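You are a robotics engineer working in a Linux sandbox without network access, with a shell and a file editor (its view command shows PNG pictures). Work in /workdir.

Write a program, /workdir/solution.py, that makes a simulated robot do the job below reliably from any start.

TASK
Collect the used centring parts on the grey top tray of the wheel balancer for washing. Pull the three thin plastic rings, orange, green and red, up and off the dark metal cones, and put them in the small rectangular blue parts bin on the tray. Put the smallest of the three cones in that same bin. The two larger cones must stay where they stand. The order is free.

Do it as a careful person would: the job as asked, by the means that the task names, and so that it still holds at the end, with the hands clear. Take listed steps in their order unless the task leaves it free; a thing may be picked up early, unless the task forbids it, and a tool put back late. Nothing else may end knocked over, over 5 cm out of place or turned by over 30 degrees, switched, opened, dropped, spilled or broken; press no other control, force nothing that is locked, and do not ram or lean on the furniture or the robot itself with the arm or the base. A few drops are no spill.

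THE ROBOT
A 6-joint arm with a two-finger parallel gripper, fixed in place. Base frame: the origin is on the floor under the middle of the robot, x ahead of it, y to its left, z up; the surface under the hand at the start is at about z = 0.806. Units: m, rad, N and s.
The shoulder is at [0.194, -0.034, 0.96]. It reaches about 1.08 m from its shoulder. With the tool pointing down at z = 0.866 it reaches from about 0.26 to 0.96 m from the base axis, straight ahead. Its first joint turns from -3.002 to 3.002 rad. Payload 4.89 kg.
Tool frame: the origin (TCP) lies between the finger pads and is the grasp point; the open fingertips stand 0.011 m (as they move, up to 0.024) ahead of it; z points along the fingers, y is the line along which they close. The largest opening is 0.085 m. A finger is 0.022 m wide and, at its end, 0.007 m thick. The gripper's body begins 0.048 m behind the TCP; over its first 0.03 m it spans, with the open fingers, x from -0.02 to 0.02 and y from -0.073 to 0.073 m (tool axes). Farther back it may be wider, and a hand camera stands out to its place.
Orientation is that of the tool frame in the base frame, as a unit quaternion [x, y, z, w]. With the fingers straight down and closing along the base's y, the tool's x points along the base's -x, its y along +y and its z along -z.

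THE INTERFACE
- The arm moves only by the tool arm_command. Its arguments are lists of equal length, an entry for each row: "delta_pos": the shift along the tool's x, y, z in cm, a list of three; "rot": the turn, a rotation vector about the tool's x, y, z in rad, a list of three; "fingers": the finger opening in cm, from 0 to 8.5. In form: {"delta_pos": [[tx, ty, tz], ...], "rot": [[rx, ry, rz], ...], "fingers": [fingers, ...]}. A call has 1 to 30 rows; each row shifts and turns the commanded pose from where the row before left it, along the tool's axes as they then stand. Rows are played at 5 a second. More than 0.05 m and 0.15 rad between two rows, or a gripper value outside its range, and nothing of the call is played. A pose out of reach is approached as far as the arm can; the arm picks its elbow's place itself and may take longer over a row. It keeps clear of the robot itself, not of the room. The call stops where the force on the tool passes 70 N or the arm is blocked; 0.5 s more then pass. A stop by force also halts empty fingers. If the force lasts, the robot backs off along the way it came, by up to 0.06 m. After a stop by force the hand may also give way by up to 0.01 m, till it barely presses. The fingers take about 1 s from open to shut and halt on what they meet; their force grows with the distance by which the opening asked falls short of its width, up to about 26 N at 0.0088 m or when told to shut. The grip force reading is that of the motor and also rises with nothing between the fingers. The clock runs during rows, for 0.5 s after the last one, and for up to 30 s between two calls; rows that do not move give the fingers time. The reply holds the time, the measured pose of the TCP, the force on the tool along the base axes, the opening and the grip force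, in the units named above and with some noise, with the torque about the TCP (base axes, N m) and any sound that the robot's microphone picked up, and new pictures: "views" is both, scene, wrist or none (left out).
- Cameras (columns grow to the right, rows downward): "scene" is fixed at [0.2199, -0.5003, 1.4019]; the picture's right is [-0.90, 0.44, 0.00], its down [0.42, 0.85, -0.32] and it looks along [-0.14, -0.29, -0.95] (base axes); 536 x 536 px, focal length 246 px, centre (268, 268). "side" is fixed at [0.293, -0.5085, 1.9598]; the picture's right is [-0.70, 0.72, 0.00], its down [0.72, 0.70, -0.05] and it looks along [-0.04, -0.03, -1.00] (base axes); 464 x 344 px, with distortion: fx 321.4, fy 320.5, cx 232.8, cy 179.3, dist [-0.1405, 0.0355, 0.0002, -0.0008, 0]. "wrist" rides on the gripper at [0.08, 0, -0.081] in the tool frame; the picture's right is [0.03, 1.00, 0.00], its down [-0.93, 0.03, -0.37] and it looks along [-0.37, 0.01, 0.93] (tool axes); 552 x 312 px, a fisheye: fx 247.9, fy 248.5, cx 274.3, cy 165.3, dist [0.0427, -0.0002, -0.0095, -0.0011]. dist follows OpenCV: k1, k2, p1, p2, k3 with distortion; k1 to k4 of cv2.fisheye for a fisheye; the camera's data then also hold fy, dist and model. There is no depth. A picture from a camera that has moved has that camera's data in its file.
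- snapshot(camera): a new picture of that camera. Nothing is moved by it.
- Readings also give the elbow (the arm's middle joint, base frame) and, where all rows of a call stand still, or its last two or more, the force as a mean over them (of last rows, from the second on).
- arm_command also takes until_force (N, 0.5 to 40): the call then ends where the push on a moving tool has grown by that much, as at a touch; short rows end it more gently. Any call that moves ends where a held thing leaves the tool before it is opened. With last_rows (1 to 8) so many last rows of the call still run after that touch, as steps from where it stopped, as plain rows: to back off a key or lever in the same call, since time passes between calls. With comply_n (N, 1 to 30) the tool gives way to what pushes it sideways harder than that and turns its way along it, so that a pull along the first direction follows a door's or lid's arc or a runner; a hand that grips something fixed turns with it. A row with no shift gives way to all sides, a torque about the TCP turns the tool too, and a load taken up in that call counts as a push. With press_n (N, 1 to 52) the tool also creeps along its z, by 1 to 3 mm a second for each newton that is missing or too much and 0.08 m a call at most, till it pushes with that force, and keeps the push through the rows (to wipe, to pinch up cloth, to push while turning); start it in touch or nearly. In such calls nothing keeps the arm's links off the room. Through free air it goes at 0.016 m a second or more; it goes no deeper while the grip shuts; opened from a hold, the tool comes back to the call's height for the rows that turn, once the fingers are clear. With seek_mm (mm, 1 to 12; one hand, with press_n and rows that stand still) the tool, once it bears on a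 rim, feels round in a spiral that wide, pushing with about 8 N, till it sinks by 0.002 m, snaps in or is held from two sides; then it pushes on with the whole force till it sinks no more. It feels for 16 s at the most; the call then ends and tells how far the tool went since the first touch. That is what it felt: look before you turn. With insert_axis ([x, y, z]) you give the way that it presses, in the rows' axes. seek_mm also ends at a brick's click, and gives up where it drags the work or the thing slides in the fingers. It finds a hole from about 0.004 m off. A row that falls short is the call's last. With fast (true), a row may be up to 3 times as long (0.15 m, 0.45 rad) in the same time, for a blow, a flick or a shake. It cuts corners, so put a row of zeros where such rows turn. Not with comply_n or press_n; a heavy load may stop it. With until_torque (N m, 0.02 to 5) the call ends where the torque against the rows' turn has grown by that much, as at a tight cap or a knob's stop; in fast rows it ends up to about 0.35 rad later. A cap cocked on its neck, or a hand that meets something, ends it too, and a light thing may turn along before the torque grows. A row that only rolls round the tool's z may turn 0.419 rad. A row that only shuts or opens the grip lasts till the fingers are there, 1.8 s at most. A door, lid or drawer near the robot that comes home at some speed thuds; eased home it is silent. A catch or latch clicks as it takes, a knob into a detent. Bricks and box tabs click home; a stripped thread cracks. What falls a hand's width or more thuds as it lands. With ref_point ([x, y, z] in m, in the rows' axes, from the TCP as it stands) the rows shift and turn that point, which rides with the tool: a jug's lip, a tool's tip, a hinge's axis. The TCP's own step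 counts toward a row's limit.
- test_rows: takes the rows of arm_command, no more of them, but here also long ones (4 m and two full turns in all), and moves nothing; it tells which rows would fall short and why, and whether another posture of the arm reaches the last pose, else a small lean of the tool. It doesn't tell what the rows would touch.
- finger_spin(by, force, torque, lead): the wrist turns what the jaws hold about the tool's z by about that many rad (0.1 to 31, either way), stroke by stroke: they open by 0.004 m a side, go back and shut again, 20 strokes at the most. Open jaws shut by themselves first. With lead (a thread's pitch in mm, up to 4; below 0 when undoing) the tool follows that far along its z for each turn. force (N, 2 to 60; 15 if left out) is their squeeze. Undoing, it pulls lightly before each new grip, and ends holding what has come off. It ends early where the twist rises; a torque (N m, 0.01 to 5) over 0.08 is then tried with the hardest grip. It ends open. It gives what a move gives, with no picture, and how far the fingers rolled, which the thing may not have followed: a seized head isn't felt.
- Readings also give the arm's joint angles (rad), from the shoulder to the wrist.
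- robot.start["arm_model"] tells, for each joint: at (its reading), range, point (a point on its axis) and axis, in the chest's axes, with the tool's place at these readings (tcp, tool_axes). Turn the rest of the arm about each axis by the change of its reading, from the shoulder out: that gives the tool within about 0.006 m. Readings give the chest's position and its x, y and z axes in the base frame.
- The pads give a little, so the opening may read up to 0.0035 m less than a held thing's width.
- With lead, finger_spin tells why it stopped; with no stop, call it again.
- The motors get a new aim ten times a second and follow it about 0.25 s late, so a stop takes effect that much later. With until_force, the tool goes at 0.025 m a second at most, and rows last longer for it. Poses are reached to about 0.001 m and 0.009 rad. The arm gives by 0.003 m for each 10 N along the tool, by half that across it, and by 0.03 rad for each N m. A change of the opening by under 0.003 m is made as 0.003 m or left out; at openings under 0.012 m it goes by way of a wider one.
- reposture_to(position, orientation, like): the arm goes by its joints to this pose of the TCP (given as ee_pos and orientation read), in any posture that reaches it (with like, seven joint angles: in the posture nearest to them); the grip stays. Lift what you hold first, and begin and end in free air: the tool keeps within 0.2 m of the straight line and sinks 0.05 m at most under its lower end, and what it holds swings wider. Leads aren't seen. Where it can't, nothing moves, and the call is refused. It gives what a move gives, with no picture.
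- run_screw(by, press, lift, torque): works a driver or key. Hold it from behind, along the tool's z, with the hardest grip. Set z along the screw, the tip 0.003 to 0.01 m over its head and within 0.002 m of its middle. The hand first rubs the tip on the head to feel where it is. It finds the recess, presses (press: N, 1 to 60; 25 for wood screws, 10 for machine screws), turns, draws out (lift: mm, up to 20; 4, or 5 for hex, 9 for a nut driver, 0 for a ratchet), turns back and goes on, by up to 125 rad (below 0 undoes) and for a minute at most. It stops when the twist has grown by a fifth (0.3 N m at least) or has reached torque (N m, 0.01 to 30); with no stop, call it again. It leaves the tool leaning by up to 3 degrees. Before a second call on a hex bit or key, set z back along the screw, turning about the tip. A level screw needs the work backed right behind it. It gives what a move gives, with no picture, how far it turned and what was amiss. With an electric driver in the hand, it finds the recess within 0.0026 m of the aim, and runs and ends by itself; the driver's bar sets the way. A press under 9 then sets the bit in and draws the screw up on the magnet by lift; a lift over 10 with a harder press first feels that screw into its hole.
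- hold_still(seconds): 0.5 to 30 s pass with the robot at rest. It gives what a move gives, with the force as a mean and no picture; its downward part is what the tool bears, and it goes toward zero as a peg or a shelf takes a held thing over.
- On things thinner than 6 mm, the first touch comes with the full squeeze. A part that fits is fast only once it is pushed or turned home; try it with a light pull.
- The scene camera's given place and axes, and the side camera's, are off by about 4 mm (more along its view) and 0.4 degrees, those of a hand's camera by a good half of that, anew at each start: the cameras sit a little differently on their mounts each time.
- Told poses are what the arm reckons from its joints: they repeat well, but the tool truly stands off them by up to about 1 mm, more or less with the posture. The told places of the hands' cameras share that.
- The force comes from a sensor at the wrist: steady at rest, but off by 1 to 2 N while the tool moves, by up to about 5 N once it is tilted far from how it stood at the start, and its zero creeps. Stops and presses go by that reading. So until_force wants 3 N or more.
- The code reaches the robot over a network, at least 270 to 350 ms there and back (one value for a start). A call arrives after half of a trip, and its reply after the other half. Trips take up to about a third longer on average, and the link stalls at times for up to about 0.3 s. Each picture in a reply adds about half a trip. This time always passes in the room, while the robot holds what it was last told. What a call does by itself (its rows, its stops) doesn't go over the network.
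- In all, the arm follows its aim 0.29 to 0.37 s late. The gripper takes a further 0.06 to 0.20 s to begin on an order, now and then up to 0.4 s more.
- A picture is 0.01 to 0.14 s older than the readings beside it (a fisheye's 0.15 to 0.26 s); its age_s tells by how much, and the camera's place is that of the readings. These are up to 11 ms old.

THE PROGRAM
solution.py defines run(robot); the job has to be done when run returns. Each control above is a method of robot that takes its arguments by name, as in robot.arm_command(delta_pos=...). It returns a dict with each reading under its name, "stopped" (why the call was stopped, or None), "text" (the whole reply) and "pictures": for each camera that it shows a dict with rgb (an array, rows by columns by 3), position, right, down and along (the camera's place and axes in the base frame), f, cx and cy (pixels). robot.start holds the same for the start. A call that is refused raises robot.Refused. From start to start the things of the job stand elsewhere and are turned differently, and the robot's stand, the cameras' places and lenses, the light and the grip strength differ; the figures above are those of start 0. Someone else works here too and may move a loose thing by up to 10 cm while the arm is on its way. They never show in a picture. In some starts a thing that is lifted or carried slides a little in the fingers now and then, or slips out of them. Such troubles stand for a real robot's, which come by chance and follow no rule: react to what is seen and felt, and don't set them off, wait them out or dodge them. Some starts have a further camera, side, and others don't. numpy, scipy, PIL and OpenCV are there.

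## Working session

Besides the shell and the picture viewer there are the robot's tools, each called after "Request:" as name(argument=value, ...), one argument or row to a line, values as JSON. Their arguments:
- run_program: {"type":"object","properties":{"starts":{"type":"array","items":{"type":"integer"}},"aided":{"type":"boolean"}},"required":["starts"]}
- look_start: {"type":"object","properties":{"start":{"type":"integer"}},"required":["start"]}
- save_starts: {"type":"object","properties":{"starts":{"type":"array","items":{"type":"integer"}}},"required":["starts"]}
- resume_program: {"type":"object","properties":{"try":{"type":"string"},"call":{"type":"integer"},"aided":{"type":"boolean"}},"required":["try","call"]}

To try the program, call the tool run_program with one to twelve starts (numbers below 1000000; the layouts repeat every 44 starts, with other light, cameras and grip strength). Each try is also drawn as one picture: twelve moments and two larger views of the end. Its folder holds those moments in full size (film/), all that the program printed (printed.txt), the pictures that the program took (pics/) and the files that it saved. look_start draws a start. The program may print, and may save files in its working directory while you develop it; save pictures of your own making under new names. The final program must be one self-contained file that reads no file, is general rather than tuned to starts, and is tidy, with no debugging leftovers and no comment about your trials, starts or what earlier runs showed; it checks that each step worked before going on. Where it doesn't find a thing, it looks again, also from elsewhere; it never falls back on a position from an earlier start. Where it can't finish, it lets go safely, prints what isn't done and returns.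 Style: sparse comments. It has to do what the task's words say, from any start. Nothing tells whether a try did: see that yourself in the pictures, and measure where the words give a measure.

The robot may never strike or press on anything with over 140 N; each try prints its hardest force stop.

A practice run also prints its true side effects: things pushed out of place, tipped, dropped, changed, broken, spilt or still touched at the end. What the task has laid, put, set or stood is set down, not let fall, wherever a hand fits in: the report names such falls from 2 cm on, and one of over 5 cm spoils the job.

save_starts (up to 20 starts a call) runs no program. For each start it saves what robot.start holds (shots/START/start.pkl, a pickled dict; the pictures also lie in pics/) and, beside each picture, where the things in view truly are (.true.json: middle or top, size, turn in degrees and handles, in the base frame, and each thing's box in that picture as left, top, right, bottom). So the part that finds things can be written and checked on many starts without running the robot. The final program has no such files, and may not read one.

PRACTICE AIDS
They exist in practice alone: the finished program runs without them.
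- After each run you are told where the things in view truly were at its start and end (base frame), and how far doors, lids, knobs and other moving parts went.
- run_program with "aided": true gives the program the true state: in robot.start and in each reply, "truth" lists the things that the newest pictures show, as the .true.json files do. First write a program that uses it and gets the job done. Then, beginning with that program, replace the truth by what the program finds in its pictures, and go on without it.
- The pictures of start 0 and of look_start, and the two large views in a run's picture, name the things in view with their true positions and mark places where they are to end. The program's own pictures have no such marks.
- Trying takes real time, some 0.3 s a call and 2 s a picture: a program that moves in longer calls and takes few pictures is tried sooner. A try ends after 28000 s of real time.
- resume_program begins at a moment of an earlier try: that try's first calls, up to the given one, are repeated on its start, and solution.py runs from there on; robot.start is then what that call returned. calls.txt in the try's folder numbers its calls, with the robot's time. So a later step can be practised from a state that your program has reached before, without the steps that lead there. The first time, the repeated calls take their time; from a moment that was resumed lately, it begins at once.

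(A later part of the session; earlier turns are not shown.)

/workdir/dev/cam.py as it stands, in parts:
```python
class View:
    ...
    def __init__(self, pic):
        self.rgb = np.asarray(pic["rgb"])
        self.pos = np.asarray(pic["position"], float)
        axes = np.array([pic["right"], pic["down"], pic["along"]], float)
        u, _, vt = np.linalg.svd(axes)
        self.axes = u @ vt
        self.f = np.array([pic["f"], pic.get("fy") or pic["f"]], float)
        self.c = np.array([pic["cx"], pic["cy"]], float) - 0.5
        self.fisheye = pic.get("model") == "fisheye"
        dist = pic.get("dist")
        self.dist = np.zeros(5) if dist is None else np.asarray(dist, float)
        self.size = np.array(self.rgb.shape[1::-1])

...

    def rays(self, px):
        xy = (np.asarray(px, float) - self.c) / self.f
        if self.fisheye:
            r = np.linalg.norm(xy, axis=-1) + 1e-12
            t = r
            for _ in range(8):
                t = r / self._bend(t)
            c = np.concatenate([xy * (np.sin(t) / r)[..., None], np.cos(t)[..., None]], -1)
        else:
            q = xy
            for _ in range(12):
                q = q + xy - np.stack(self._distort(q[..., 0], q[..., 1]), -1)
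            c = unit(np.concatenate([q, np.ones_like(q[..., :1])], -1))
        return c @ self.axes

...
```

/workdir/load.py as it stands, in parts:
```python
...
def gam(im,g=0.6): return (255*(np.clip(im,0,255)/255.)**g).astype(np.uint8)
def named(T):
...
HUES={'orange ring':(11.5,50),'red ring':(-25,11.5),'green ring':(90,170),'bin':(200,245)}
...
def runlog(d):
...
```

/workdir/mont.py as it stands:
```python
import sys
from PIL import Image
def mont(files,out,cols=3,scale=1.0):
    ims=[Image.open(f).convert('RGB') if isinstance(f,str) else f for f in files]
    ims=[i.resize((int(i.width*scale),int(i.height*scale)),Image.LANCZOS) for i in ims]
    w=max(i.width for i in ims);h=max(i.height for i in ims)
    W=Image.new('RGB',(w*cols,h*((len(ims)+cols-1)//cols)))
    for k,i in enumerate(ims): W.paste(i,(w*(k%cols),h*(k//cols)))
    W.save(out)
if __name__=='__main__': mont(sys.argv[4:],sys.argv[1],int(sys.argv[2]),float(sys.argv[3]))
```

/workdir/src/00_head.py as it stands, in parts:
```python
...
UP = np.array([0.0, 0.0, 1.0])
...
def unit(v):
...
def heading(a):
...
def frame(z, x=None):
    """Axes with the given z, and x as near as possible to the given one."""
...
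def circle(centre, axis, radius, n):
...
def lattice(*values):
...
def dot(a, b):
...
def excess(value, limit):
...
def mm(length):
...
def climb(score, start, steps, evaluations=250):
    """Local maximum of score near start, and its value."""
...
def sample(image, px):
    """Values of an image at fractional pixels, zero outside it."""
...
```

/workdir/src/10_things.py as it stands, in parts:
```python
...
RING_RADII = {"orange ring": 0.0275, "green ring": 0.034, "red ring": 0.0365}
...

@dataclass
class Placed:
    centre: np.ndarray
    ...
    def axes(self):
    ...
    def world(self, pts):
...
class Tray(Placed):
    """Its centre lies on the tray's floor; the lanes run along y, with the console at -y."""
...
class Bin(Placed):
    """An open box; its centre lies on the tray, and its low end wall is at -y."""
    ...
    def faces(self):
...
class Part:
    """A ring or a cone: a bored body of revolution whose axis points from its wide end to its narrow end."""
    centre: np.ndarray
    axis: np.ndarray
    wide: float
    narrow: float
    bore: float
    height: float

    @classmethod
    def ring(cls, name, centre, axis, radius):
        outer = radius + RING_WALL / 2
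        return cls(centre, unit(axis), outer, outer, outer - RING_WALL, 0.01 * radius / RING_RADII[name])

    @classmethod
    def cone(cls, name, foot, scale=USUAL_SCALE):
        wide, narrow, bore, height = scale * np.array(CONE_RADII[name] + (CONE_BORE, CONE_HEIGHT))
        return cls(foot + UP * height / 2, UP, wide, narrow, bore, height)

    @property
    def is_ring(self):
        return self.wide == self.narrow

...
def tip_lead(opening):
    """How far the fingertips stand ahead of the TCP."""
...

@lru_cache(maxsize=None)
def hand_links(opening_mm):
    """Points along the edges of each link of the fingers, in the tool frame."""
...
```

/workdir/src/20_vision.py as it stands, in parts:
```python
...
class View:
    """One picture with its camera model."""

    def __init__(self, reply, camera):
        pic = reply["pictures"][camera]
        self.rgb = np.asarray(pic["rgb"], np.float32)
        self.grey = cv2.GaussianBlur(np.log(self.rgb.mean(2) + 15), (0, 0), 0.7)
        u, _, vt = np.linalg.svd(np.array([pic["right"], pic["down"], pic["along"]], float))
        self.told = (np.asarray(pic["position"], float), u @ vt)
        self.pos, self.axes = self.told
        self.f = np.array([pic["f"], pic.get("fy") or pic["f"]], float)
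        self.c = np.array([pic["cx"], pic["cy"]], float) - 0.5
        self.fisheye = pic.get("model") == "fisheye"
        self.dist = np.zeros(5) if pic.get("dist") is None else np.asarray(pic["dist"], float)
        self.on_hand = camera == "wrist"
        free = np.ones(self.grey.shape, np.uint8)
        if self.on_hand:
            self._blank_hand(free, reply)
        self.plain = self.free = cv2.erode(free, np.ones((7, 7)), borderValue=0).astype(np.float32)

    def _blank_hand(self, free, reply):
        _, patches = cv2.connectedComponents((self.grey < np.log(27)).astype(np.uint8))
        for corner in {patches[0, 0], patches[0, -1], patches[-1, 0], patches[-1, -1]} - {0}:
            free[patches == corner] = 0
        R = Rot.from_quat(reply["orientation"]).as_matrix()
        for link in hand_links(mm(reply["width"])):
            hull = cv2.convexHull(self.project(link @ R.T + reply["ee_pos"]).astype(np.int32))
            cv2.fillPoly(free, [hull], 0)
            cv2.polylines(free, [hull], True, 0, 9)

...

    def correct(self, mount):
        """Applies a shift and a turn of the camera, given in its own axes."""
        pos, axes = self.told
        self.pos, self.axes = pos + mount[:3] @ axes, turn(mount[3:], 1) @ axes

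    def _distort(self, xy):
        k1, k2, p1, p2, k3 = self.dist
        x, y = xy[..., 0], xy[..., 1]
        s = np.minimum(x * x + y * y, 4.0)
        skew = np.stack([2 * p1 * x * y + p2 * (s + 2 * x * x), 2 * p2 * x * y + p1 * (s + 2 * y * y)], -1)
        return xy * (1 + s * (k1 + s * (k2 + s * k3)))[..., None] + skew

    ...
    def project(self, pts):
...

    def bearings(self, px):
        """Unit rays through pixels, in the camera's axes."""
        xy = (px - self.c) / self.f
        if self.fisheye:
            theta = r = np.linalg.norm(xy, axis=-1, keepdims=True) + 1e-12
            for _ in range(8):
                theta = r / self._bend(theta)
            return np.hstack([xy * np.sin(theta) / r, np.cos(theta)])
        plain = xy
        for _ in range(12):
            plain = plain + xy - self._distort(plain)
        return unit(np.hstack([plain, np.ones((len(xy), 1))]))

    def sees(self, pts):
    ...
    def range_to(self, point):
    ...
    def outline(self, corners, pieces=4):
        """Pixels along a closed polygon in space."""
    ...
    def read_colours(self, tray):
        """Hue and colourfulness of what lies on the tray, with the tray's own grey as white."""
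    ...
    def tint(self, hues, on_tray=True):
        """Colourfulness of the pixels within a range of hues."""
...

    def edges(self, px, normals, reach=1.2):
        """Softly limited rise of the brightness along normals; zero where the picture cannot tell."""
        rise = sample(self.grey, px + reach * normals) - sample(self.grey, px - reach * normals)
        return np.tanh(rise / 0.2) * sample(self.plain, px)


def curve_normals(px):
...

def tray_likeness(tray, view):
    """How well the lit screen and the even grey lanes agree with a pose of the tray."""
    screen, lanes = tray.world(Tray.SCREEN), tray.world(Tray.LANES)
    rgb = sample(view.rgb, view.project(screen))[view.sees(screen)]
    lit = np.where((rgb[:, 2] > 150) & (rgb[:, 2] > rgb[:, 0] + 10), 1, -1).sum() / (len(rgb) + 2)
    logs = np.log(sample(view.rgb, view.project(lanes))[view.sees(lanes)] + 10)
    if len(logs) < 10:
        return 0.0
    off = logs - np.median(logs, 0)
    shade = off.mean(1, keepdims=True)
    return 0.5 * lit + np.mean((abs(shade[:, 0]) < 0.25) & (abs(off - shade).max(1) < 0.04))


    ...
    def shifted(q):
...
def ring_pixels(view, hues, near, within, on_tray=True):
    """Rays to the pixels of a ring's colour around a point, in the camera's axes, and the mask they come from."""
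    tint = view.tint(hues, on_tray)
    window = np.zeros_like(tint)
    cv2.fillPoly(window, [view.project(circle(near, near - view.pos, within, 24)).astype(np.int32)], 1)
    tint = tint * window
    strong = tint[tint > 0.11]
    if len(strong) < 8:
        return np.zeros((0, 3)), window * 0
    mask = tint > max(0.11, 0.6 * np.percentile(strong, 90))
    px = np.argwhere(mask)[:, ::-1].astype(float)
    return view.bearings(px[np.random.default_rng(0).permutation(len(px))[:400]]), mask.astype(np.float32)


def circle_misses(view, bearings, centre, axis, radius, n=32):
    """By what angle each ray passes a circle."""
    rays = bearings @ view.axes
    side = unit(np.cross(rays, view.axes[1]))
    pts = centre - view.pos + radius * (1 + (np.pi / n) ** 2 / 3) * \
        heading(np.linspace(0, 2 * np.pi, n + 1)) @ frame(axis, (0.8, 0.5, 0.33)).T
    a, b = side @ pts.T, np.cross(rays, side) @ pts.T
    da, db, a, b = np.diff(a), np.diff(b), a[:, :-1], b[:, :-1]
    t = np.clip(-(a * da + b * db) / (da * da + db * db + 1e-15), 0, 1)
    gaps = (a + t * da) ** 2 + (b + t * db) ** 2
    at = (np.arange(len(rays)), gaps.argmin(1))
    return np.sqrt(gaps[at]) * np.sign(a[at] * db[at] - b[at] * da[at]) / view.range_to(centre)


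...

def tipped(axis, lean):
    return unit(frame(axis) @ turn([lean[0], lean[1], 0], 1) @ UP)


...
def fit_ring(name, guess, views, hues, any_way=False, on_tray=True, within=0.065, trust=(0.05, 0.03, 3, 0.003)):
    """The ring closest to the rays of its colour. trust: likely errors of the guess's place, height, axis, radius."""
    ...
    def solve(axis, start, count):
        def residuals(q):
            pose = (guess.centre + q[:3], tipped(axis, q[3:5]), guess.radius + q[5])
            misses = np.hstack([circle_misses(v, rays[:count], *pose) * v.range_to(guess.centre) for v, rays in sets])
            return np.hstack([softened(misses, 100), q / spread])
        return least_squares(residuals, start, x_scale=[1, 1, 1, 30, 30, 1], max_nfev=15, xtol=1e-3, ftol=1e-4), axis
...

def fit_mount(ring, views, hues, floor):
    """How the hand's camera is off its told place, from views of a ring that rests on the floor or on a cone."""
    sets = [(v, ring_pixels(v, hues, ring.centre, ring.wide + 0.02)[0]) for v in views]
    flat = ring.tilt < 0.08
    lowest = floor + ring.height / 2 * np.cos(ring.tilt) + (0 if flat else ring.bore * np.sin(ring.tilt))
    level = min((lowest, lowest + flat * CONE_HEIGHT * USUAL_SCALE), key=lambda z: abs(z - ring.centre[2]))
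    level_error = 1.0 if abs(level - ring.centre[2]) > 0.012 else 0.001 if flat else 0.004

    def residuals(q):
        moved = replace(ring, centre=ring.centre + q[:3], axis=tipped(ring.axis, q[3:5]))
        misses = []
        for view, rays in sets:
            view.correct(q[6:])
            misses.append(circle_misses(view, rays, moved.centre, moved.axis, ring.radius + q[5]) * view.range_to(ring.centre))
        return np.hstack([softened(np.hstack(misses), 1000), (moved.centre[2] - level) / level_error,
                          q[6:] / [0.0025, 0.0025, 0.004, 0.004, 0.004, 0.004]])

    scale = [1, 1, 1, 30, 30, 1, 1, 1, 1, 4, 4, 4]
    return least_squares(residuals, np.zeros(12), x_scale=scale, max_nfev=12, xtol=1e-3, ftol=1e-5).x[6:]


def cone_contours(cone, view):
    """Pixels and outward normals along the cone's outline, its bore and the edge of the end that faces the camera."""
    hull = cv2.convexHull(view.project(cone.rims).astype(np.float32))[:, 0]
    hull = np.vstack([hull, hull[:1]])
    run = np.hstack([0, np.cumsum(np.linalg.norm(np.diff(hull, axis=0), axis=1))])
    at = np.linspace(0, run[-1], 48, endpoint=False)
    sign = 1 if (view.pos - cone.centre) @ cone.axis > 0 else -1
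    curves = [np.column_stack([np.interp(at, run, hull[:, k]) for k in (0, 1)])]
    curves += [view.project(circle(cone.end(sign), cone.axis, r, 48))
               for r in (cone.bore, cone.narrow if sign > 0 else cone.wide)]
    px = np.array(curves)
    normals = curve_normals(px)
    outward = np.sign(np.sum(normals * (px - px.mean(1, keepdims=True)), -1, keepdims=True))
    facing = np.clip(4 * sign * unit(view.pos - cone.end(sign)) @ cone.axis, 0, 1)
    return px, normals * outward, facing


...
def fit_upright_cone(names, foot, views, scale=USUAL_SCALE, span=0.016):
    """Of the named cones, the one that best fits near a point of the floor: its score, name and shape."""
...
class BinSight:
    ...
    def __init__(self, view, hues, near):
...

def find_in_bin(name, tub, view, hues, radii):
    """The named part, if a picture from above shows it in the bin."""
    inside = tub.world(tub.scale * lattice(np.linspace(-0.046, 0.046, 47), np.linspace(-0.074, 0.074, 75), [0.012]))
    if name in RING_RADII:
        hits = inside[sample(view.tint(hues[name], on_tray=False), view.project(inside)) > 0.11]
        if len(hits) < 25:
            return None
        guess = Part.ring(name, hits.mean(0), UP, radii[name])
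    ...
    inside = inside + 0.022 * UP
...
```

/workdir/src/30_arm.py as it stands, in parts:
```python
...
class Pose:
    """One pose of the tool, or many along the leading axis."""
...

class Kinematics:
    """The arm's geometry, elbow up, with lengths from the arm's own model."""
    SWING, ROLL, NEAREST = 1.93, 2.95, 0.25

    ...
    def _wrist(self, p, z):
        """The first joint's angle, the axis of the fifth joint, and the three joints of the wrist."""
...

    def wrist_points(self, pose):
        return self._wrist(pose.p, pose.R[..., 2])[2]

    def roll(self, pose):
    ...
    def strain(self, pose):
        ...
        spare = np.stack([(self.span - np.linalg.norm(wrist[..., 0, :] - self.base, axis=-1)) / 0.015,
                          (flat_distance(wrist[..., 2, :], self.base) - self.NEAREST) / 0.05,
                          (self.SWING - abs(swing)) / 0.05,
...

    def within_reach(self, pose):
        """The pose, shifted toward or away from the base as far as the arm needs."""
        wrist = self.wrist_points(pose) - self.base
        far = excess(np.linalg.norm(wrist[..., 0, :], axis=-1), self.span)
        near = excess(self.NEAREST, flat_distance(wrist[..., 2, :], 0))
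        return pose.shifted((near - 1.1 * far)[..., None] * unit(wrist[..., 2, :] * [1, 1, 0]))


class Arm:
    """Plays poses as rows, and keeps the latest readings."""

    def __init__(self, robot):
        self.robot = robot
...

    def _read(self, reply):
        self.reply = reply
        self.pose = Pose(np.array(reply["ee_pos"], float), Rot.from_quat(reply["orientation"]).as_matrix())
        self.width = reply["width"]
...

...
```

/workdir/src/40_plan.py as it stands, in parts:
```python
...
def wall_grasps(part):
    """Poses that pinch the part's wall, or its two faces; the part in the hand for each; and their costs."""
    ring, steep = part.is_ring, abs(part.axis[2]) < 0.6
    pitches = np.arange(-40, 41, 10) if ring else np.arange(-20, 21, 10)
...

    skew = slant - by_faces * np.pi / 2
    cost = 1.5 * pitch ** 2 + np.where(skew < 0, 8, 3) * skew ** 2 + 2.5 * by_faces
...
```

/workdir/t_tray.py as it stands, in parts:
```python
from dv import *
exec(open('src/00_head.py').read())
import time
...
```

```bash
cd /workdir && python3 - <<'E'
import re
p='src/20_vision.py'; s=open(p).read()
old=s[s.index('def circle_misses'):s.index('def tipped')]
new='''def line_misses(view, bearings, corners):
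    """By what distance each ray passes the nearest edge of one or more closed polygons."""
    rays = bearings @ view.axes
    side = unit(np.cross(rays, view.axes[1]))
    ends = [corners - view.pos, np.roll(corners, -1, -2) - corners]
    (a, da), (b, db) = [[axis @ e.reshape(-1, 3).T for e in ends] for axis in (side, np.cross(rays, side))]
    t = np.clip(-(a * da + b * db) / (da * da + db * db + 1e-15), 0, 1)
    return np.sqrt(((a + t * da) ** 2 + (b + t * db) ** 2).min(1))


def circle_misses(view, bearings, centre, axis, radius, n=32):
    """By what angle each ray passes a circle."""
    corners = centre + radius * (1 + (np.pi / n) ** 2 / 3) * \\
        heading(np.arange(n) * 2 * np.pi / n) @ frame(axis, (0.8, 0.5, 0.33)).T
    return line_misses(view, bearings, corners) / view.range_to(centre)


def softened(misses, usual, weight):
    """Residuals in which stray pixels count for little."""
    return np.sqrt(np.log1p((misses / usual) ** 2) * weight / len(misses))


'''
s=s.replace(old,new).replace('softened(misses, 100)','softened(misses, 0.005, 100)')
old=s[s.index('def fit_mount'):s.index('def cone_contours')]
s=s.replace(old,'')
s=s.replace('''def find_in_bin(''','''def bin_edge(view, hues, tub):
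    """Rays along the outline of the bin's blue, in the camera's axes."""
    near = np.zeros_like(view.free)
    cv2.fillPoly(near, [cv2.convexHull(view.outline(tub.faces()).reshape(-1, 2).astype(np.int32))], 1)
    blue = cv2.resize(view.tint(hues, on_tray=False), None, fx=3, fy=3) > 0.3
    outlines = cv2.findContours(blue.astype(np.uint8), cv2.RETR_EXTERNAL, cv2.CHAIN_APPROX_NONE)[0]
    px = (np.vstack([np.zeros((0, 2))] + [o[::12, 0] for o in outlines if len(o) > 150]) - 1) / 3
    return view.bearings(px[sample(cv2.dilate(near, np.ones((15, 15))) * view.free, px) > 0.9])


def fit_mount(tub, views, hues):
    """How the hand's camera is off its told place, and the bin, from views of the bin from several sides."""
    edges = [bin_edge(v, hues, tub) for v in views]

    def build(q):
        return Bin(tub.centre + [q[0], q[1], 0], tub.yaw + q[2], tub.scale + q[3])

    def residuals(q, usual):
        for view in views:
            view.correct(q[4:])
        misses = np.hstack([line_misses(v, rays, build(q).faces()) for v, rays in zip(views, edges)])
        return np.hstack([softened(misses, usual, 100), q[4:] / [0.0025, 0.0025, 0.004, 0.004, 0.004, 0.004]])

    q = np.zeros(10)
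    for usual in (0.003, 0.0007):
        q = least_squares(residuals, q, x_scale=[1, 1, 12, 12, 1, 1, 1, 4, 4, 4], max_nfev=25, args=(usual,)).x
    return q[4:], build(q)


def find_in_bin(''')
open(p,'w').write(s)
E
cat > t_mount.py <<'E'
from load import *
for d in sys.argv[1:]:
    by,V,tray,mount=runlog(d)
    T=named(by[0]['truth']); tb=T['bin']
    c=np.array(tb['centre']); c[2]=tray.centre[2]
    tub=Bin(c,np.radians(tb['yaw']),tb['size'][1]/0.16)
    def quiet(n):
        t=named(by[n].get('truth') or []).get('bin'); return t is not None and np.allclose(t['centre'],tb['centre'],atol=0.0011)
    vs=[V(n) for n,r in by.items() if n and 'wrist' in (r.get('pictures') or {}) and r['width']>0.019 and quiet(n)]
    vs=[v for v in vs if v.sees(tub.faces()).mean()>0.7 and v.range_to(c)<0.4]
    print(d,'ring',np.round(1e3*mount,1),'floor err %.1f'%(1e3*(tray.centre[2]-tb['foot_top_z'][0])),[v.n for v in vs])
    for sel in (vs,vs[:4],vs[-4:]):
        t=time.time(); m,b=fit_mount(tub,sel,HUES['bin'])
        print('    bin',np.round(1e3*m,1),np.round(1e3*(b.centre-c)[:2],1),'%.3f'%(b.scale-tub.scale),'%.1fs'%(time.time()-t))
E
python3 t_mount.py runs/009_start0 runs/010_* runs/011_*
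```

```text
runs/009_start0 ring [ 1.7 -0.5  2.   0.7 -1.6 -0.6] floor err 0.0 [27, 29, 62, 91, 92, 93, 94, 95, 96, 99, 100, 103, 105]
    bin [ 1.1 -0.3  2.4 -1.1 -4.4 -3.2] [-0.6 -0.4] -0.004 0.3s
    bin [ 0.9 -0.5  4.2 -0.8 -5.2 -1.2] [-0.7  0.3] -0.010 0.1s
    bin [ 1.  -0.3  2.1 -1.2 -4.5 -5.3] [-0.8 -0.6] -0.003 0.1s
runs/010_start1 ring [ 0.2 -2.   0.5 -1.7  0.4 -0.8] floor err 0.0 [10, 12, 26]
    bin [-0.4 -1.  -4.5 -1.9 -2.2 -4.3] [ 0.1 -1. ] -0.004 0.1s
    bin [-0.4 -1.  -4.5 -1.9 -2.2 -4.3] [ 0.1 -1. ] -0.004 0.1s
    bin [-0.4 -1.  -4.5 -1.9 -2.2 -4.3] [ 0.1 -1. ] -0.004 0.1s
runs/010_start2 ring [ 1.  -0.9 -0.6 -0.5 -1.8  0.1] floor err 0.0 [10, 12, 64, 112]
    bin [ 0.4 -1.  -1.3  0.6 -3.6  2.6] [-1.5 -0.7] 0.002 0.1s
    bin [ 0.4 -1.  -1.3  0.6 -3.6  2.6] [-1.5 -0.7] 0.002 0.1s
    bin [ 0.4 -1.  -1.3  0.6 -3.6  2.6] [-1.5 -0.7] 0.002 0.1s
runs/010_start3 ring [ 1.3  1.9  4.3  1.  -0.8  1.1] floor err 0.0 [10, 12, 42, 56, 70]
    bin [ 1.5  3.   4.2  1.1 -2.7 -0.5] [0.1 0.7] -0.006 0.1s
    bin [ 1.1  3.3  2.2  1.1 -3.7 -0.2] [ 0.8 -0.1] -0.001 0.1s
    bin [ 1.6  3.4  0.8  1.9 -2.5 -0.7] [ 1.3 -0.1] 0.007 0.1s
runs/010_start4 ring [ 2.6  0.3  0.9 -0.2  1.5  0.1] floor err 0.0 [10, 11, 25, 55, 69]
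    bin [ 2.2  1.8 -1.3 -0.1 -0.4  0.6] [-0.6  0. ] -0.004 0.1s
    bin [ 2.3  2.1 -1.7 -1.  -0.2  0.3] [-0.5  0. ] -0.004 0.1s
    bin [ 2.2  1.5 -1.4  1.3 -0.8  1.4] [-0.6  0.1] -0.004 0.1s
runs/011_start13 ring [ 0.2  0.3  3.1  0.3 -0.5 -0.5] floor err -1.0 [10, 11, 12]
    bin [-0.9  0.  -4.4  2.5 -3.6 -4.3] [ 1.1 -1.9] 0.018 0.1s
    bin [-0.9  0.  -4.4  2.5 -3.6 -4.3] [ 1.1 -1.9] 0.018 0.1s
    bin [-0.9  0.  -4.4  2.5 -3.6 -4.3] [ 1.1 -1.9] 0.018 0.1s
runs/011_start20 ring [ 0.6  0.6  6.1  0.6 -1.5 -0. ] floor err 0.0 [10, 12, 24, 25, 47, 110]
    bin [ 0.1  3.4 -1.   2.6 -1.6  2. ] [ 0.8 -0.4] 0.000 0.2s
    bin [-0.3  3.  -0.4  3.4 -2.7  2. ] [ 0.7 -0.6] -0.002 0.1s
    bin [ 0.1  3.2 -0.9  3.3 -1.2  0.3] [ 0.6 -0.2] -0.001 0.1s
runs/011_start31 ring [-1.1 -1.4  7.7 -2.   1.4 -0.8] floor err -1.0 [10, 11]
    bin [-0.2 -0.7  3.5 -2.7  6.5  0.6] [-0.2  1.3] -0.003 0.1s
    bin [-0.2 -0.7  3.5 -2.7  6.5  0.6] [-0.2  1.3] -0.003 0.1s
    bin [-0.2 -0.7  3.5 -2.7  6.5  0.6] [-0.2  1.3] -0.003 0.1s
runs/011_start38 ring [-1.7 -1.4  9.9 -0.2  1.1 -0.8] floor err -1.0 [10, 11, 13]
    bin [-2.4  0.1  6.8  2.4  0.6 -0.8] [-1.3 -0.5] 0.009 0.1s
    bin [-2.4  0.1  6.8  2.4  0.6 -0.8] [-1.3 -0.5] 0.009 0.1s
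    bin [-2.4  0.1  6.8  2.4  0.6 -0.8] [-1.3 -0.5] 0.009 0.1s
runs/011_start42 ring [ 1.5 -0.3  4.   0.1  0.4  0.8] floor err 0.0 [10, 12, 13, 26, 76]
    bin [ 2.3  0.8  1.7 -2.6  2.8 -0.5] [-0.8 -0.1] 0.002 0.2s
    bin [ 2.   0.7  1.4 -2.3  2.  -0.9] [-1.  -0.4] 0.002 0.2s
    bin [ 2.6  0.7  1.8 -2.2  3.   0.2] [-0.7  0.2] 0.002 0.1s
runs/011_start6 ring [ 1.1  0.7  3.8 -0.6 -0.5 -3.3] floor err 0.0 [10, 11, 17, 25, 26, 27]
    bin [ 1.3  0.4  1.3  3.7  1.3 -0.2] [ 1.3 -0.4] -0.008 0.2s
    bin [ 1.3  0.1  1.4  4.7  1.9 -0.3] [ 1.4 -0.4] -0.006 0.2s
    bin [ 1.   0.7  2.1  1.6 -0.2 -0. ] [ 1.1 -0. ] -0.014 0.1s
```

```bash
cd /workdir && python3 - <<'E'
from load import *
ims=[]
for d,ns in (('runs/011_start38',(0,10)),('runs/010_start1',(0,10)),('runs/011_start20',(0,10))):
    by,V,tray,mount=runlog(d)
    for n in ns:
        im=by[n]['pictures']['wrist']['rgb']
        ims.append(Image.fromarray(gam(im,0.7)[150:312,130:420]).resize((290*2+100,int(162*680/290)),Image.BICUBIC))
mont(ims,'pics/m.png',2,1.0)
E
```

```text
(no output)
```

View /workdir/pics/m.png

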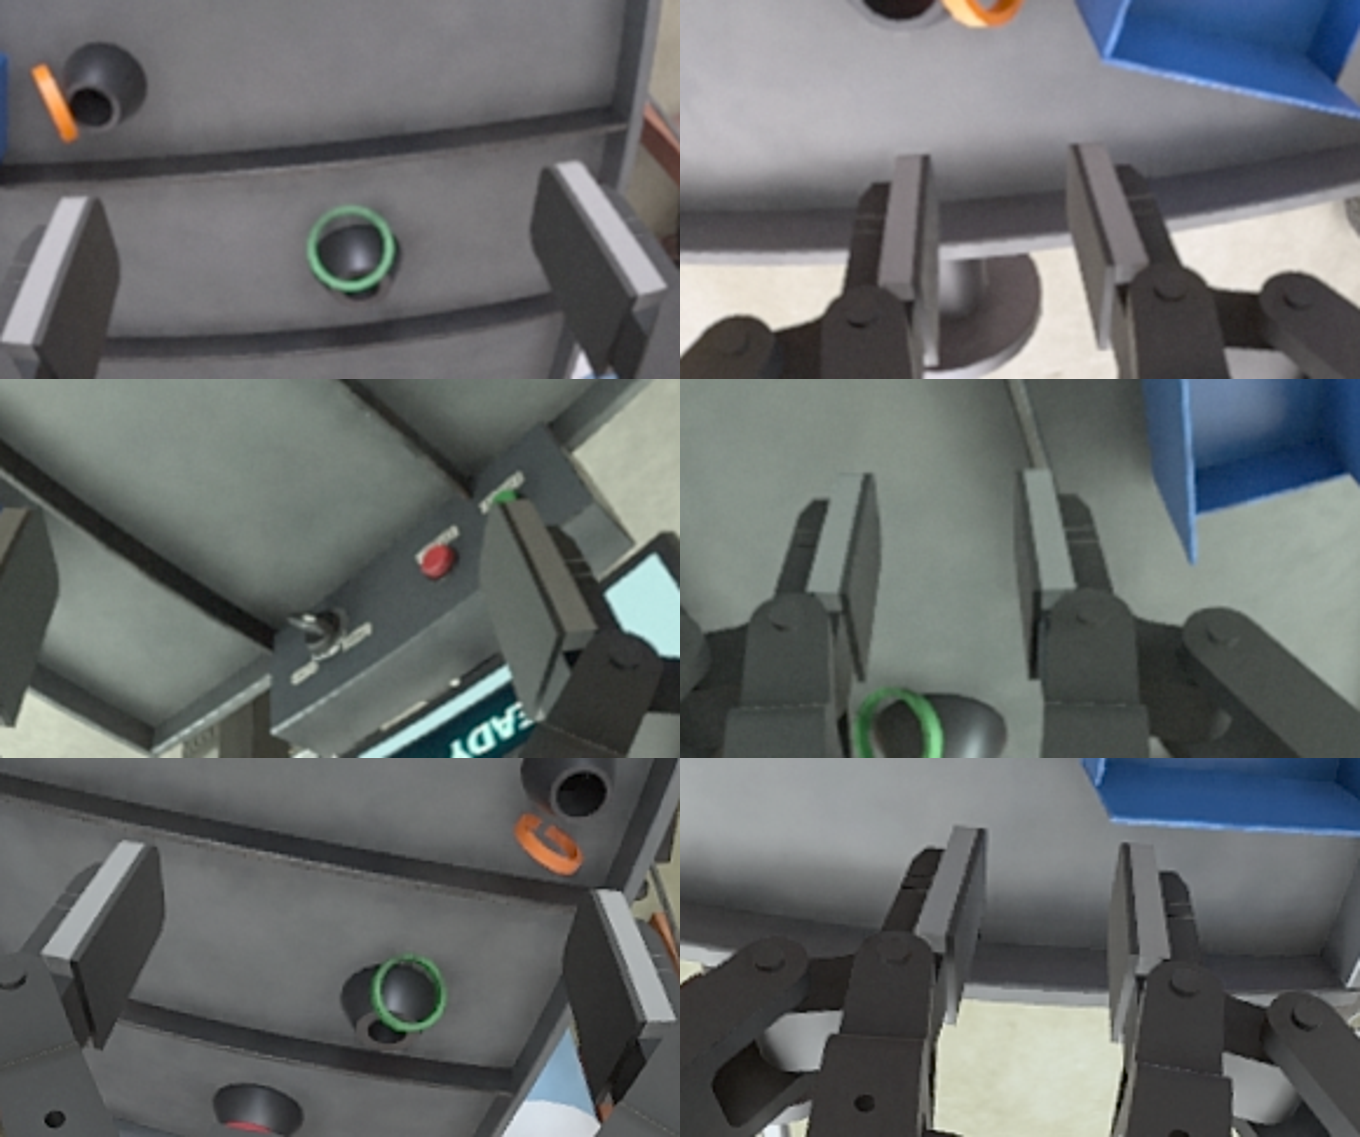

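```bash
cd /workdir && cat > t_fing.py <<'E'
from load import *
G=dict(half=0.011,inner=0.0,sil=0.0013,outer=0.0075,tip=0.0,length=0.0375,far=0.011)
def pad_lines(width,G):
    y,tip=width/2,tip_lead(width)+G['tip']; h=G['half']; root=tip-G['length']; e=0.004
    L=[]
    for s in (-1,1):
        yi=s*(y+G['inner'])
        L+=[((h,s*(y+G[k]),tip-e),(h,s*(y+G[k]),root+e)) for k in ('sil','outer')]
        L+=[((-G['far'],yi,tip-e),(-G['far'],yi,root+e)), ((h-e,yi,tip),(e-h,yi,tip))]
        L+=[((h,s*(y+0.002),z),(h,s*(y+0.007),z)) for z in (tip,root)]
    return np.array([np.linspace(a,b,10) for a,b in L])
def scorer(rs,G):
    S=[]
    for r in rs:
        v=r.get('_v') or View(r,'wrist'); r['_v']=v
        R=Rot.from_quat(r['orientation']).as_matrix(); pts=pad_lines(r['width'],G)@R.T+r['ee_pos']
        S.append((v,pts,curve_normals(v.project(pts))))
    def score(sh,reach=1.0):
        sh=np.atleast_2d(sh); tot=0
        for v,pts,n in S:
            px=v.project(pts-(sh@v.axes)[:,None,None])
            rise=sample(v.grey,px+reach*n)-sample(v.grey,px-reach*n)
            inside=(px[...,1]<v.grey.shape[0]-3)
            tot=tot+abs((np.tanh(rise/0.3)*inside).mean(-1)).mean(-1)
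        return tot/len(S)
    return score
GRID=lattice(np.arange(-.007,.0071,.0007),np.arange(-.007,.0071,.001),np.arange(-.012,.0121,.0015))
def fit(rs,G=G,start=None):
    sc=scorer(rs,G)
    q=GRID[sc(GRID,1.5).argmax()] if start is None else start
    return climb(lambda q: sc(q)[0],q,[.0004,.0004,.001],80)
if __name__=='__main__':
  for d in sys.argv[1:]:
    L=[r for r in pickle.load(open(d+'/log.pkl','rb')) if 'wrist' in (r.get('pictures') or {}) and 'width' in r]
    L2=[r for r in L[1:] if r['width']>0.025]
    o=d
    for sel in ([L[0]],L2[:2],L2[2:4],L2[-2:],[L[0]]+L2[:2]):
        t=time.time(); q,v=fit(sel); o+=' %s %.2f'%(np.round(1e3*q,1),v)
    print(o,'%.1fs'%(time.time()-t))
E
python3 t_fing.py runs/009_start0 runs/010_* runs/011_*
```

```text
runs/009_start0 [ 1.4 -1.3  2.1] 0.66 [ 2.  -2.6 -0. ] 0.63 [ 1.4 -1.6  0.9] 0.60 [ 2.1 -2.9 -1. ] 0.54 [ 1.7 -1.5  1.6] 0.64 0.1s
runs/010_start1 [ 0.  -1.6 -4.1] 0.64 [-0.2 -2.9 -1.4] 0.56 [-0.1 -2.9 -2. ] 0.62 [-0.5 -3.  -2.3] 0.68 [-0.2 -2.9 -1.6] 0.56 0.1s
runs/010_start2 [ 0.7 -1.4 -1.7] 0.71 [ 1.  -2.5 -4.3] 0.72 [ 1.4 -2.8 -3.4] 0.65 [ 0.7 -1.9 -4. ] 0.60 [ 0.9 -1.6 -2.5] 0.68 0.1s
runs/010_start3 [1.5 2.4 2.9] 0.74 [1.6 1.5 0.9] 0.71 [1.4 1.2 4.9] 0.57 [1.5 1.7 3.9] 0.59 [1.5 2.2 2.5] 0.69 0.1s
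runs/010_start4 [ 1.8  1.  -1.5] 0.74 [ 1.9  0.2 -2.4] 0.67 [ 1.8 -0.5  1.3] 0.62 [ 2.   0.3 -2.9] 0.63 [ 1.9  0.5 -1.7] 0.67 0.2s
runs/011_start13 [-0.5  0.1  0.9] 0.64 [-0.5 -0.3 -0.5] 0.66 [-0.8 -1.5 -0.6] 0.58 [-0.3 -1.  -1.5] 0.64 [-0.4 -0.   0.5] 0.64 0.1s
runs/011_start20 [0.9 1.1 1.2] 0.70 [0.7 1.  1.7] 0.65 [ 0.1  1.2 -1.2] 0.64 [ 0.8  1.2 -1.1] 0.63 [0.7 1.  1.4] 0.66 0.1s
runs/011_start31 [-0.7 -2.2  6.1] 0.65 [-0.6 -1.9  1.9] 0.64 [-0.9 -2.5  6.5] 0.64 [-1.4 -2.8  5.2] 0.48 [-0.7 -2.3  6.2] 0.66 0.1s
runs/011_start38 [-1.5 -0.9  6.3] 0.73 [-1.4 -1.7  4.5] 0.63 [-1.3 -2.6  6.8] 0.63 [-1.7 -2.1  7.8] 0.62 [-1.5 -0.8  6. ] 0.65 0.1s
runs/011_start42 [ 1.5 -0.2  1.9] 0.71 [ 1.7 -1.   1. ] 0.67 [ 1.5 -1.8  1.9] 0.66 [ 1.5 -1.8  1.6] 0.61 [ 1.7 -0.4  1.6] 0.67 0.1s
runs/011_start6 [1.5 0.4 1.3] 0.50 [ 1.2 -0.2  4.8] 0.61 [ 1.5 -0.6  3.8] 0.59 [ 1.7 -0.8  1.5] 0.60 [ 1.2 -0.2  4.3] 0.56 0.1s
```

```bash
cd /workdir && cat > t_fing2.py <<'E'
from t_fing import *
import t_fing
sets=[]
for d in ['runs/009_start0']+sorted(glob.glob('runs/01[01]_*')):
    L=[r for r in pickle.load(open(d+'/log.pkl','rb')) if 'wrist' in (r.get('pictures') or {}) and 'width' in r]
    L2=[r for r in L[1:] if r['width']>0.025]
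    sets.append([L[0]]*3+L2[::max(1,len(L2)//3)][:3])
keys=list(G); G=dict(G)
Q=[fit(s,G)[0] for s in sets]
def total(g,Q):
    GG=dict(zip(keys,g)); return np.mean([scorer(s,GG)(q)[0] for s,q in zip(sets,Q)])
g=np.array([G[k] for k in keys])
for it in range(6):
    g,v=climb(lambda g: total(g,Q),g,[.0003]*len(g),200)
    G=dict(zip(keys,g)); Q=[fit(s,G,q)[0] for s,q in zip(sets,Q)]
    print({k:round(1e3*x,2) for k,x in G.items()},round(v,3),np.round(1e3*np.mean(Q,0),2))
for s,q in zip(sets,Q): print(np.round(1e3*q,1),np.round(1e3*fit(s[:1],G)[0],1),np.round(1e3*fit(s[3:],G)[0],1))
A=np.array([np.append(*fit([st(s)],G)) for s in range(60)]); print(1e3*A[:,:3].mean(0),1e3*A[:,:3].std(0),np.sort(A[:,3])[:10])
# mean edge profiles
im=[]
for which in (slice(0,1),slice(3,6)):
  for side in (-1,1):
    acc=0
    for s,q in zip(sets,Q):
        for r in s[which]:
            v=r['_v']; R=Rot.from_quat(r['orientation']).as_matrix()
            P=lattice([G['half']],side*(r['width']/2+np.arange(-0.014,0.02,0.0001)),tip_lead(r['width'])+np.arange(-0.045,0.006,0.0001))
            g_=sample(v.grey,v.project(P@R.T+r['ee_pos']-q@v.axes)).reshape(340,-1)
            acc=acc+np.tanh(np.hypot(*np.gradient(g_))*30)
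    im.append(acc.T[::-1]/acc.max())
Image.fromarray((255*np.hstack(im)).astype(np.uint8)).save('pics/m.png')
E
python3 t_fing2.py
```

```text
{'half': np.float64(10.68), 'inner': np.float64(0.13), 'sil': np.float64(1.78), 'outer': np.float64(7.29), 'tip': np.float64(0.25), 'length': np.float64(37.44), 'far': np.float64(10.44)} 0.657 [ 0.58 -0.4   1.63]
{'half': np.float64(10.62), 'inner': np.float64(-0.21), 'sil': np.float64(1.88), 'outer': np.float64(7.28), 'tip': np.float64(-1.27), 'length': np.float64(35.7), 'far': np.float64(9.89)} 0.692 [ 0.59 -0.12  1.21]
{'half': np.float64(10.7), 'inner': np.float64(-0.3), 'sil': np.float64(1.81), 'outer': np.float64(7.21), 'tip': np.float64(-1.86), 'length': np.float64(35.03), 'far': np.float64(9.32)} 0.752 [ 0.58 -0.1   1.25]
{'half': np.float64(10.7), 'inner': np.float64(-0.3), 'sil': np.float64(1.81), 'outer': np.float64(7.21), 'tip': np.float64(-1.86), 'length': np.float64(35.03), 'far': np.float64(9.32)} 0.753 [ 0.58 -0.1   1.26]
{'half': np.float64(10.7), 'inner': np.float64(-0.3), 'sil': np.float64(1.81), 'outer': np.float64(7.21), 'tip': np.float64(-1.86), 'length': np.float64(35.03), 'far': np.float64(9.32)} 0.754 [ 0.58 -0.1   1.26]
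{'half': np.float64(10.7), 'inner': np.float64(-0.3), 'sil': np.float64(1.81), 'outer': np.float64(7.21), 'tip': np.float64(-1.86), 'length': np.float64(35.02), 'far': np.float64(9.31)} 0.754 [ 0.58 -0.1   1.26]
[ 1.6 -1.5  2.2] [ 1.5 -1.5  2.3] [ 1.7 -1.8  1.4]
[-0.2 -1.6 -3.3] [-0.4 -1.5 -3.2] [ 0.  -1.8 -4.8]
[ 0.8 -1.6 -1.6] [ 0.7 -1.4 -1.2] [ 0.9 -1.9 -2.6]
[1.5 2.3 2.9] [1.5 2.2 3.1] [1.5 2.3 2.2]
[ 1.7  0.8 -1.3] [ 1.7  0.9 -1.3] [ 1.8  0.7 -1.5]
[-0.4  0.   0.8] [-0.5  0.   0.9] [-0.4 -0.1  0.3]
[ 0.6  2.3 -0.4] [ 0.6  2.2 -0.3] [ 0.6  2.2 -1.1]
[-0.6 -1.3  4. ] [-0.4 -1.3  4.1] [-0.7 -1.5  3.7]
[-1.5 -0.9  6.2] [-1.4 -0.9  6.4] [-1.4 -1.1  5.6]
[ 1.8 -0.2  2.2] [ 1.7 -0.   2.3] [ 1.9 -0.4  1.6]
[1.1 0.5 2.1] [1.  0.6 2.2] [1.1 0.5 2.2]
[-0.174  -0.2124  0.4377] [1.5495 1.381  3.1828] [0.5684 0.5809 0.6514 0.6804 0.6813 0.6933 0.7172 0.7246 0.7275 0.733 ]
```

View /workdir/pics/m.png

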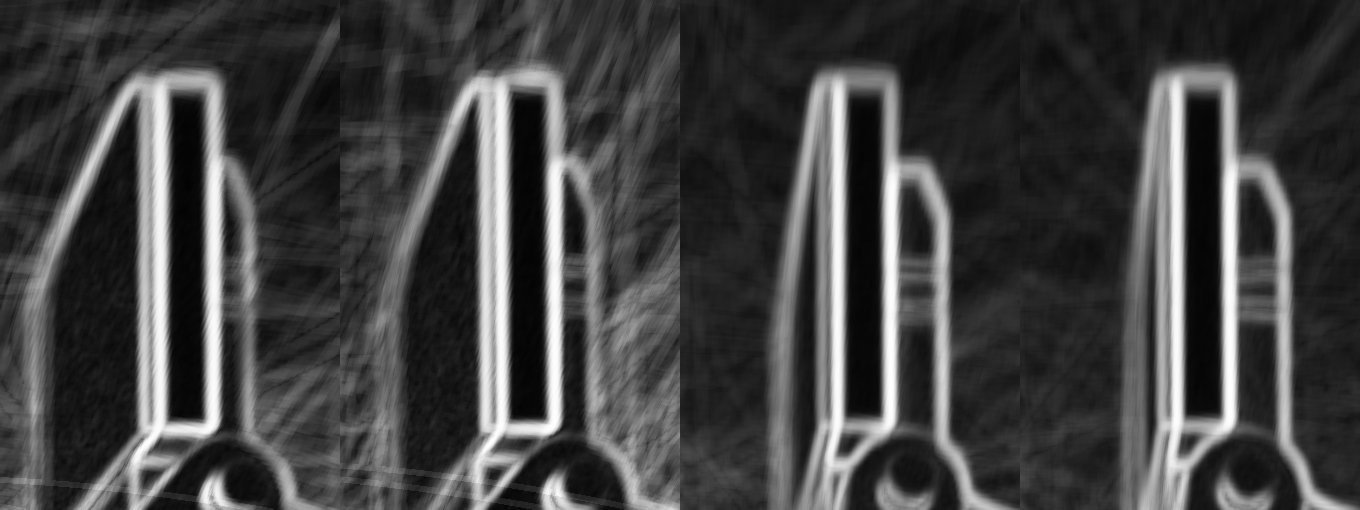

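```bash
cd /workdir && python3 - <<'E'
p='src/20_vision.py'; s=open(p).read()
s=s.replace(s[s.index('def bin_edge'):s.index('def find_in_bin')],'')
old=s[s.index('def line_misses'):s.index('def tipped')]
s=s.replace(old,'''def circle_misses(view, rays, centre, axis, radius, n=32):
    """By what angle each ray passes a circle."""
    side = unit(np.cross(rays, view.axes[1]))
    spokes = heading(np.linspace(0, 2 * np.pi, n + 1)) @ frame(axis, (0.8, 0.5, 0.33)).T
    pts = centre - view.pos + radius * (1 + (np.pi / n) ** 2 / 3) * spokes
    a, b = side @ pts.T, np.cross(rays, side) @ pts.T
    da, db, a, b = np.diff(a), np.diff(b), a[:, :-1], b[:, :-1]
    t = np.clip(-(a * da + b * db) / (da * da + db * db + 1e-15), 0, 1)
    return np.hypot(a + t * da, b + t * db).min(1) / view.range_to(centre)


''')
s=s.replace("return np.hstack([softened(misses, 0.005, 100), q / spread])","return np.hstack([np.sqrt(np.log1p((misses / 0.005) ** 2) * 100 / len(misses)), q / spread])")
s=s.replace('''        self.told = (np.asarray(pic["position"], float), u @ vt)
        self.pos, self.axes = self.told
''','''        self.axes = u @ vt
        self.pos = np.asarray(pic["position"], float) + np.dot(mount, self.axes)
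''').replace('def __init__(self, reply, camera):','def __init__(self, reply, camera, mount=(0, 0, 0)):')
s=s.replace(s[s.index('    def correct('):s.index('    def _distort')],'')
s=s.replace('''    def bearings(self, px):
        """Unit rays through pixels, in the camera's axes."""
''','''    def rays(self, px):
''').replace("return np.hstack([xy * np.sin(theta) / r, np.cos(theta)])","return np.hstack([xy * np.sin(theta) / r, np.cos(theta)]) @ self.axes")
s=s.replace("return unit(np.hstack([plain, np.ones((len(xy), 1))]))","return unit(np.hstack([plain, np.ones((len(xy), 1))])) @ self.axes")
s=s.replace("view.bearings(","view.rays(").replace("around a point, in the camera's axes, and","around a point, and").replace("bearings","rays")
s=s.replace('''        R = Rot.from_quat(reply["orientation"]).as_matrix()
        for link in hand_links(mm(reply["width"])):
            hull = cv2.convexHull(self.project(link @ R.T + reply["ee_pos"]).astype(np.int32))
''','''        for link in hand_links(mm(reply["width"])):
            hull = cv2.convexHull(self.project(Pose.read(reply).world(link)).astype(np.int32))
''')
s=s.replace('''def tray_likeness''','''def fit_mount(replies):
    """How far the hand's camera is off its told place, in its own axes, by where the open fingers show."""
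    sets = [(View(r, "wrist"), Pose.read(r).world(pad_edges(r["width"]))) for r in replies]

    def score(shifts, reach):
        total = 0
        for view, pts in sets:
            px = view.project(pts - (shifts @ view.axes)[..., None, None, :])
            rise = view.rise(px, curve_normals(view.project(pts)), reach) * (px[..., 1] < len(view.grey) - 3)
            total = total + abs(np.tanh(rise / 0.3).mean(-1)).mean(-1)
        return total

    shifts = lattice(np.linspace(-0.007, 0.007, 21), np.linspace(-0.007, 0.007, 15), np.linspace(-0.012, 0.012, 17))
    return climb(lambda shift: score(shift, 1.0), shifts[score(shifts, 1.5).argmax()], [0.0004, 0.0004, 0.001], 80)[0]


def tray_likeness''')
s=s.replace('''    def edges(self, px, normals, reach=1.2):
        """Softly limited rise of the brightness along normals; zero where the picture cannot tell."""
        rise = sample(self.grey, px + reach * normals) - sample(self.grey, px - reach * normals)
        return np.tanh(rise / 0.2) * sample(self.plain, px)
''','''    def rise(self, px, normals, reach):
        return sample(self.grey, px + reach * normals) - sample(self.grey, px - reach * normals)

    def edges(self, px, normals, reach=1.2):
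        """Softly limited rise of the brightness along normals; zero where the picture cannot tell."""
        return np.tanh(self.rise(px, normals, reach) / 0.2) * sample(self.plain, px)
''')
open(p,'w').write(s)

p='src/10_things.py'; s=open(p).read()
s=s.replace('''@lru_cache(maxsize=None)
def hand_links''','''def pad_edges(opening):
    """Points along the edges of the finger pads that face the hand's camera, in the tool frame."""
    near, far, tip, root = 0.0107, -0.0093, -0.0019, -0.0369
    lines = [((x, y, tip - 0.004), (x, y, root + 0.004)) for x, y in ((near, 0.0018), (near, 0.0072), (far, -0.0003))]
    lines += [((near, 0.002, z), (near, 0.007, z)) for z in (tip, root)]
    lines += [((0.0067, -0.0003, tip), (-0.0067, -0.0003, tip))]
    pts = np.array([np.linspace(a, b, 10) for a, b in lines]) + (0, opening / 2, tip_lead(opening))
    return np.vstack([pts, pts * (1, -1, 1)])


@lru_cache(maxsize=None)
def hand_links''')
open(p,'w').write(s)

p='src/30_arm.py'; s=open(p).read()
pose=s[s.index('@dataclass\nclass Pose'):s.index('class Kinematics')]
s=s.replace(pose,'')
pose=pose.replace('''    @classmethod
    def from_axes''','''    @classmethod
    def read(cls, reply):
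        return cls(np.array(reply["ee_pos"], float), Rot.from_quat(reply["orientation"]).as_matrix())

    @classmethod
    def from_axes''')
s=s.replace('''Pose(np.array(reply["ee_pos"], float), Rot.from_quat(reply["orientation"]).as_matrix())''','Pose.read(reply)')
s=s.replace('SWING, ROLL, NEAREST = 1.93, 2.95, 0.25','SWING, ROLL = 1.83, 2.95')
s=s.replace('''    def wrist_points(self, pose):''','''    @staticmethod
    def _nearest(swing):
        """How near the wrist may come; on the left, the elbow would meet the post behind the base."""
        return np.interp(swing, (0.15, 0.45), (0.25, 0.45))

    def wrist_points(self, pose):''')
s=s.replace("- self.NEAREST) / 0.05","- self._nearest(swing)) / 0.05")
old=s[s.index('    def within_reach'):s.index('class Arm')]
s=s.replace(old,'''    def within_reach(self, pose):
        """The pose, shifted as far as the arm's limits need."""
        swing, _, wrist = self._wrist(pose.p, pose.R[..., 2])
        first, last = wrist[..., 0, :] - self.base, (wrist[..., 2, :] - self.base) * (1, 1, 0)
        far = excess(np.linalg.norm(first, axis=-1), self.span)
        distance = np.maximum(np.linalg.norm(last, axis=-1), self._nearest(swing)) - 1.1 * far
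        bearing = np.clip(swing, -self.SWING, self.SWING) + np.arcsin(self.offset / distance)
        return pose.shifted(distance[..., None] * heading(bearing) - last)


''')
open(p,'w').write(s)
open('src/00_head.py','a').write('\n\n'+pose.rstrip()+'\n')

p='src/40_plan.py'; s=open(p).read()
old=s[s.index('    ring, steep = part'):s.index('    skew = slant')]
s=s.replace(old,'''    ring = part.is_ring
    pitches = np.arange(-50, 51, 10) if ring else np.arange(-20, 21, 10)
    slants = [-16, -8, 0, 8, 16, 24] + [75, 90, 105] * int(abs(part.axis[2]) < 0.9)
    pasts = [0.007, 0.005, 0.0035, 0.002, 0.0005, -0.001] if ring else [0.006, 0.002, -0.002, -0.006]
    face, around, pitch, slant, flip, past = lattice(
        (-1, 1), np.arange(24) * np.pi / 12, np.radians(pitches), np.radians(slants), (-1, 1), pasts).T[..., None]
    by_faces = slant > 1
    normal, outward = face * part.axis, heading(around[:, 0]) @ frame(part.axis, (0.01, 0, 1)).T
    tangent = np.cross(normal, outward)
    y, back = outward * np.cos(slant) - normal * np.sin(slant), normal * np.cos(slant) + outward * np.sin(slant)
    x, z = tangent * np.cos(pitch) + back * np.sin(pitch), tangent * np.sin(pitch) - back * np.cos(pitch)
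    wall = part.radius - 0.004 if ring else part.radius + np.where(face > 0, 0.004, 0.005)
    offset = np.where(by_faces, part.radius - 0.005, wall) * outward
    tip = part.centre + offset + past * z + 0.012 * np.sin(pitch) * x * ring
    poses = Pose.from_axes(tip - tip_lead(0.012) * z, flip * y, z)

''')
open(p,'w').write(s)
E
cat > t_mount.py <<'E'
from load import *
for d in sys.argv[1:]:
    L=pickle.load(open(d+'/log.pkl','rb')); by={r['n']:r for r in L}
    t=[l for l in open(d+'/trace.txt') if ' calibrate ' in l][0]
    a=re.findall(r'array\(\[([^\]]*)\]',t)
    tray=Tray(np.array(eval(a[1])),float(re.search(r'yaw=np.float64\(([^)]*)',t).group(1)))
    mount=fit_mount([by[0]]); o=d[5:]+' %s'%np.round(1e3*mount,1)
    def V(n):
        v=View(by[n],'wrist',mount); v.read_colours(tray); return v
    scale=named(by[0]['truth'])['bin']['size'][1]/0.16
    for l in open(d+'/trace.txt'):
        m=re.search(r'locate \[(.*?)\] -> \[Part\((\[.*?\]) t(\d+) r([\d.]+)\) \[V(\d+) V(\d+).*ERR \[(.*?)\] tilt (\d+)',l)
        if not m: continue
        name=m.group(1); c=np.array(eval(m.group(2))); true=c-np.array(m.group(7).split(),float)/1e3; vs=[V(int(m.group(k))) for k in (5,6)]
        if 'ring' in name:
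            if m.group(8) not in('0','180'): continue
            r=fit_ring(name,Part.ring(name,c,UP,RING_RADII[name]),vs,HUES[name],any_way=True)
            o+=' %s%s:z%.1f/t%.0f'%(name[0],m.group(8),1e3*(r.centre-true)[2],np.degrees(r.tilt))
        else:
            c[2]=tray.centre[2]; sc,_,r=fit_upright_cone([name],c,vs,scale); o+=' cone%s'%np.round(1e3*(r.centre-true),1)
    print(o)
E
python3 t_mount.py runs/009_start0 runs/010_* runs/011_*
```

```text
009_start0 [ 1.5 -1.4  2.4] g0:z-0.0/t3 o180:z0.5/t1 g0:z-1.3/t1 r0:z-0.5/t0 cone[-1.3 -1.  -0. ]
010_start1 [-0.4 -1.5 -3.2] r0:z1.1/t3 cone[0.4 0.1 0.2] cone[ 0.1 -0.4 -0. ]
010_start2 [ 0.7 -1.4 -1.3] o180:z-0.5/t3 o180:z-1.0/t2 cone[-0.4 -0.1  0.3] cone[-0.9  0.3  0.2]
010_start3 [1.5 2.2 3.1] o180:z0.1/t2 o180:z0.5/t1 r0:z0.2/t1 cone[ 0.1  1.  -0.5]
010_start4 [ 1.7  0.9 -1.3] g180:z0.9/t1 o180:z-0.3/t1 g180:z1.3/t1 r0:z-1.6/t4 cone[-0.2  0.7 -0.6]
011_start13 [-0.5  0.   0.9] g0:z0.9/t1 o180:z2.5/t6
011_start20 [ 0.6  2.2 -0.3] r0:z-1.6/t1 cone[-0.2 -0.3 -0.7] cone[-1.  -0.2 -0.7]
011_start31 [-0.4 -1.3  4.1] r0:z0.5/t1 cone[ 0.8 -1.3 -0.6]
011_start38 [-1.4 -0.9  6.3] cone[-1.  -0.7 -0.1] cone[-0.6 -0.2 -0.2]
011_start42 [ 1.7 -0.1  2.3] g0:z0.8/t4 o0:z-0.2/t4 g0:z1.1/t1 r0:z-0.3/t2 cone[ 0.3 -0.7 -0.4] cone[ 0.  -0.6 -0.3]
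011_start6 [1.  0.6 2.1] g180:z1.0/t1 o180:z-0.6/t3 g180:z0.8/t1 r0:z-0.7/t2 cone[ 0.4 -2.  -0.2] o180:z-0.9/t5
```

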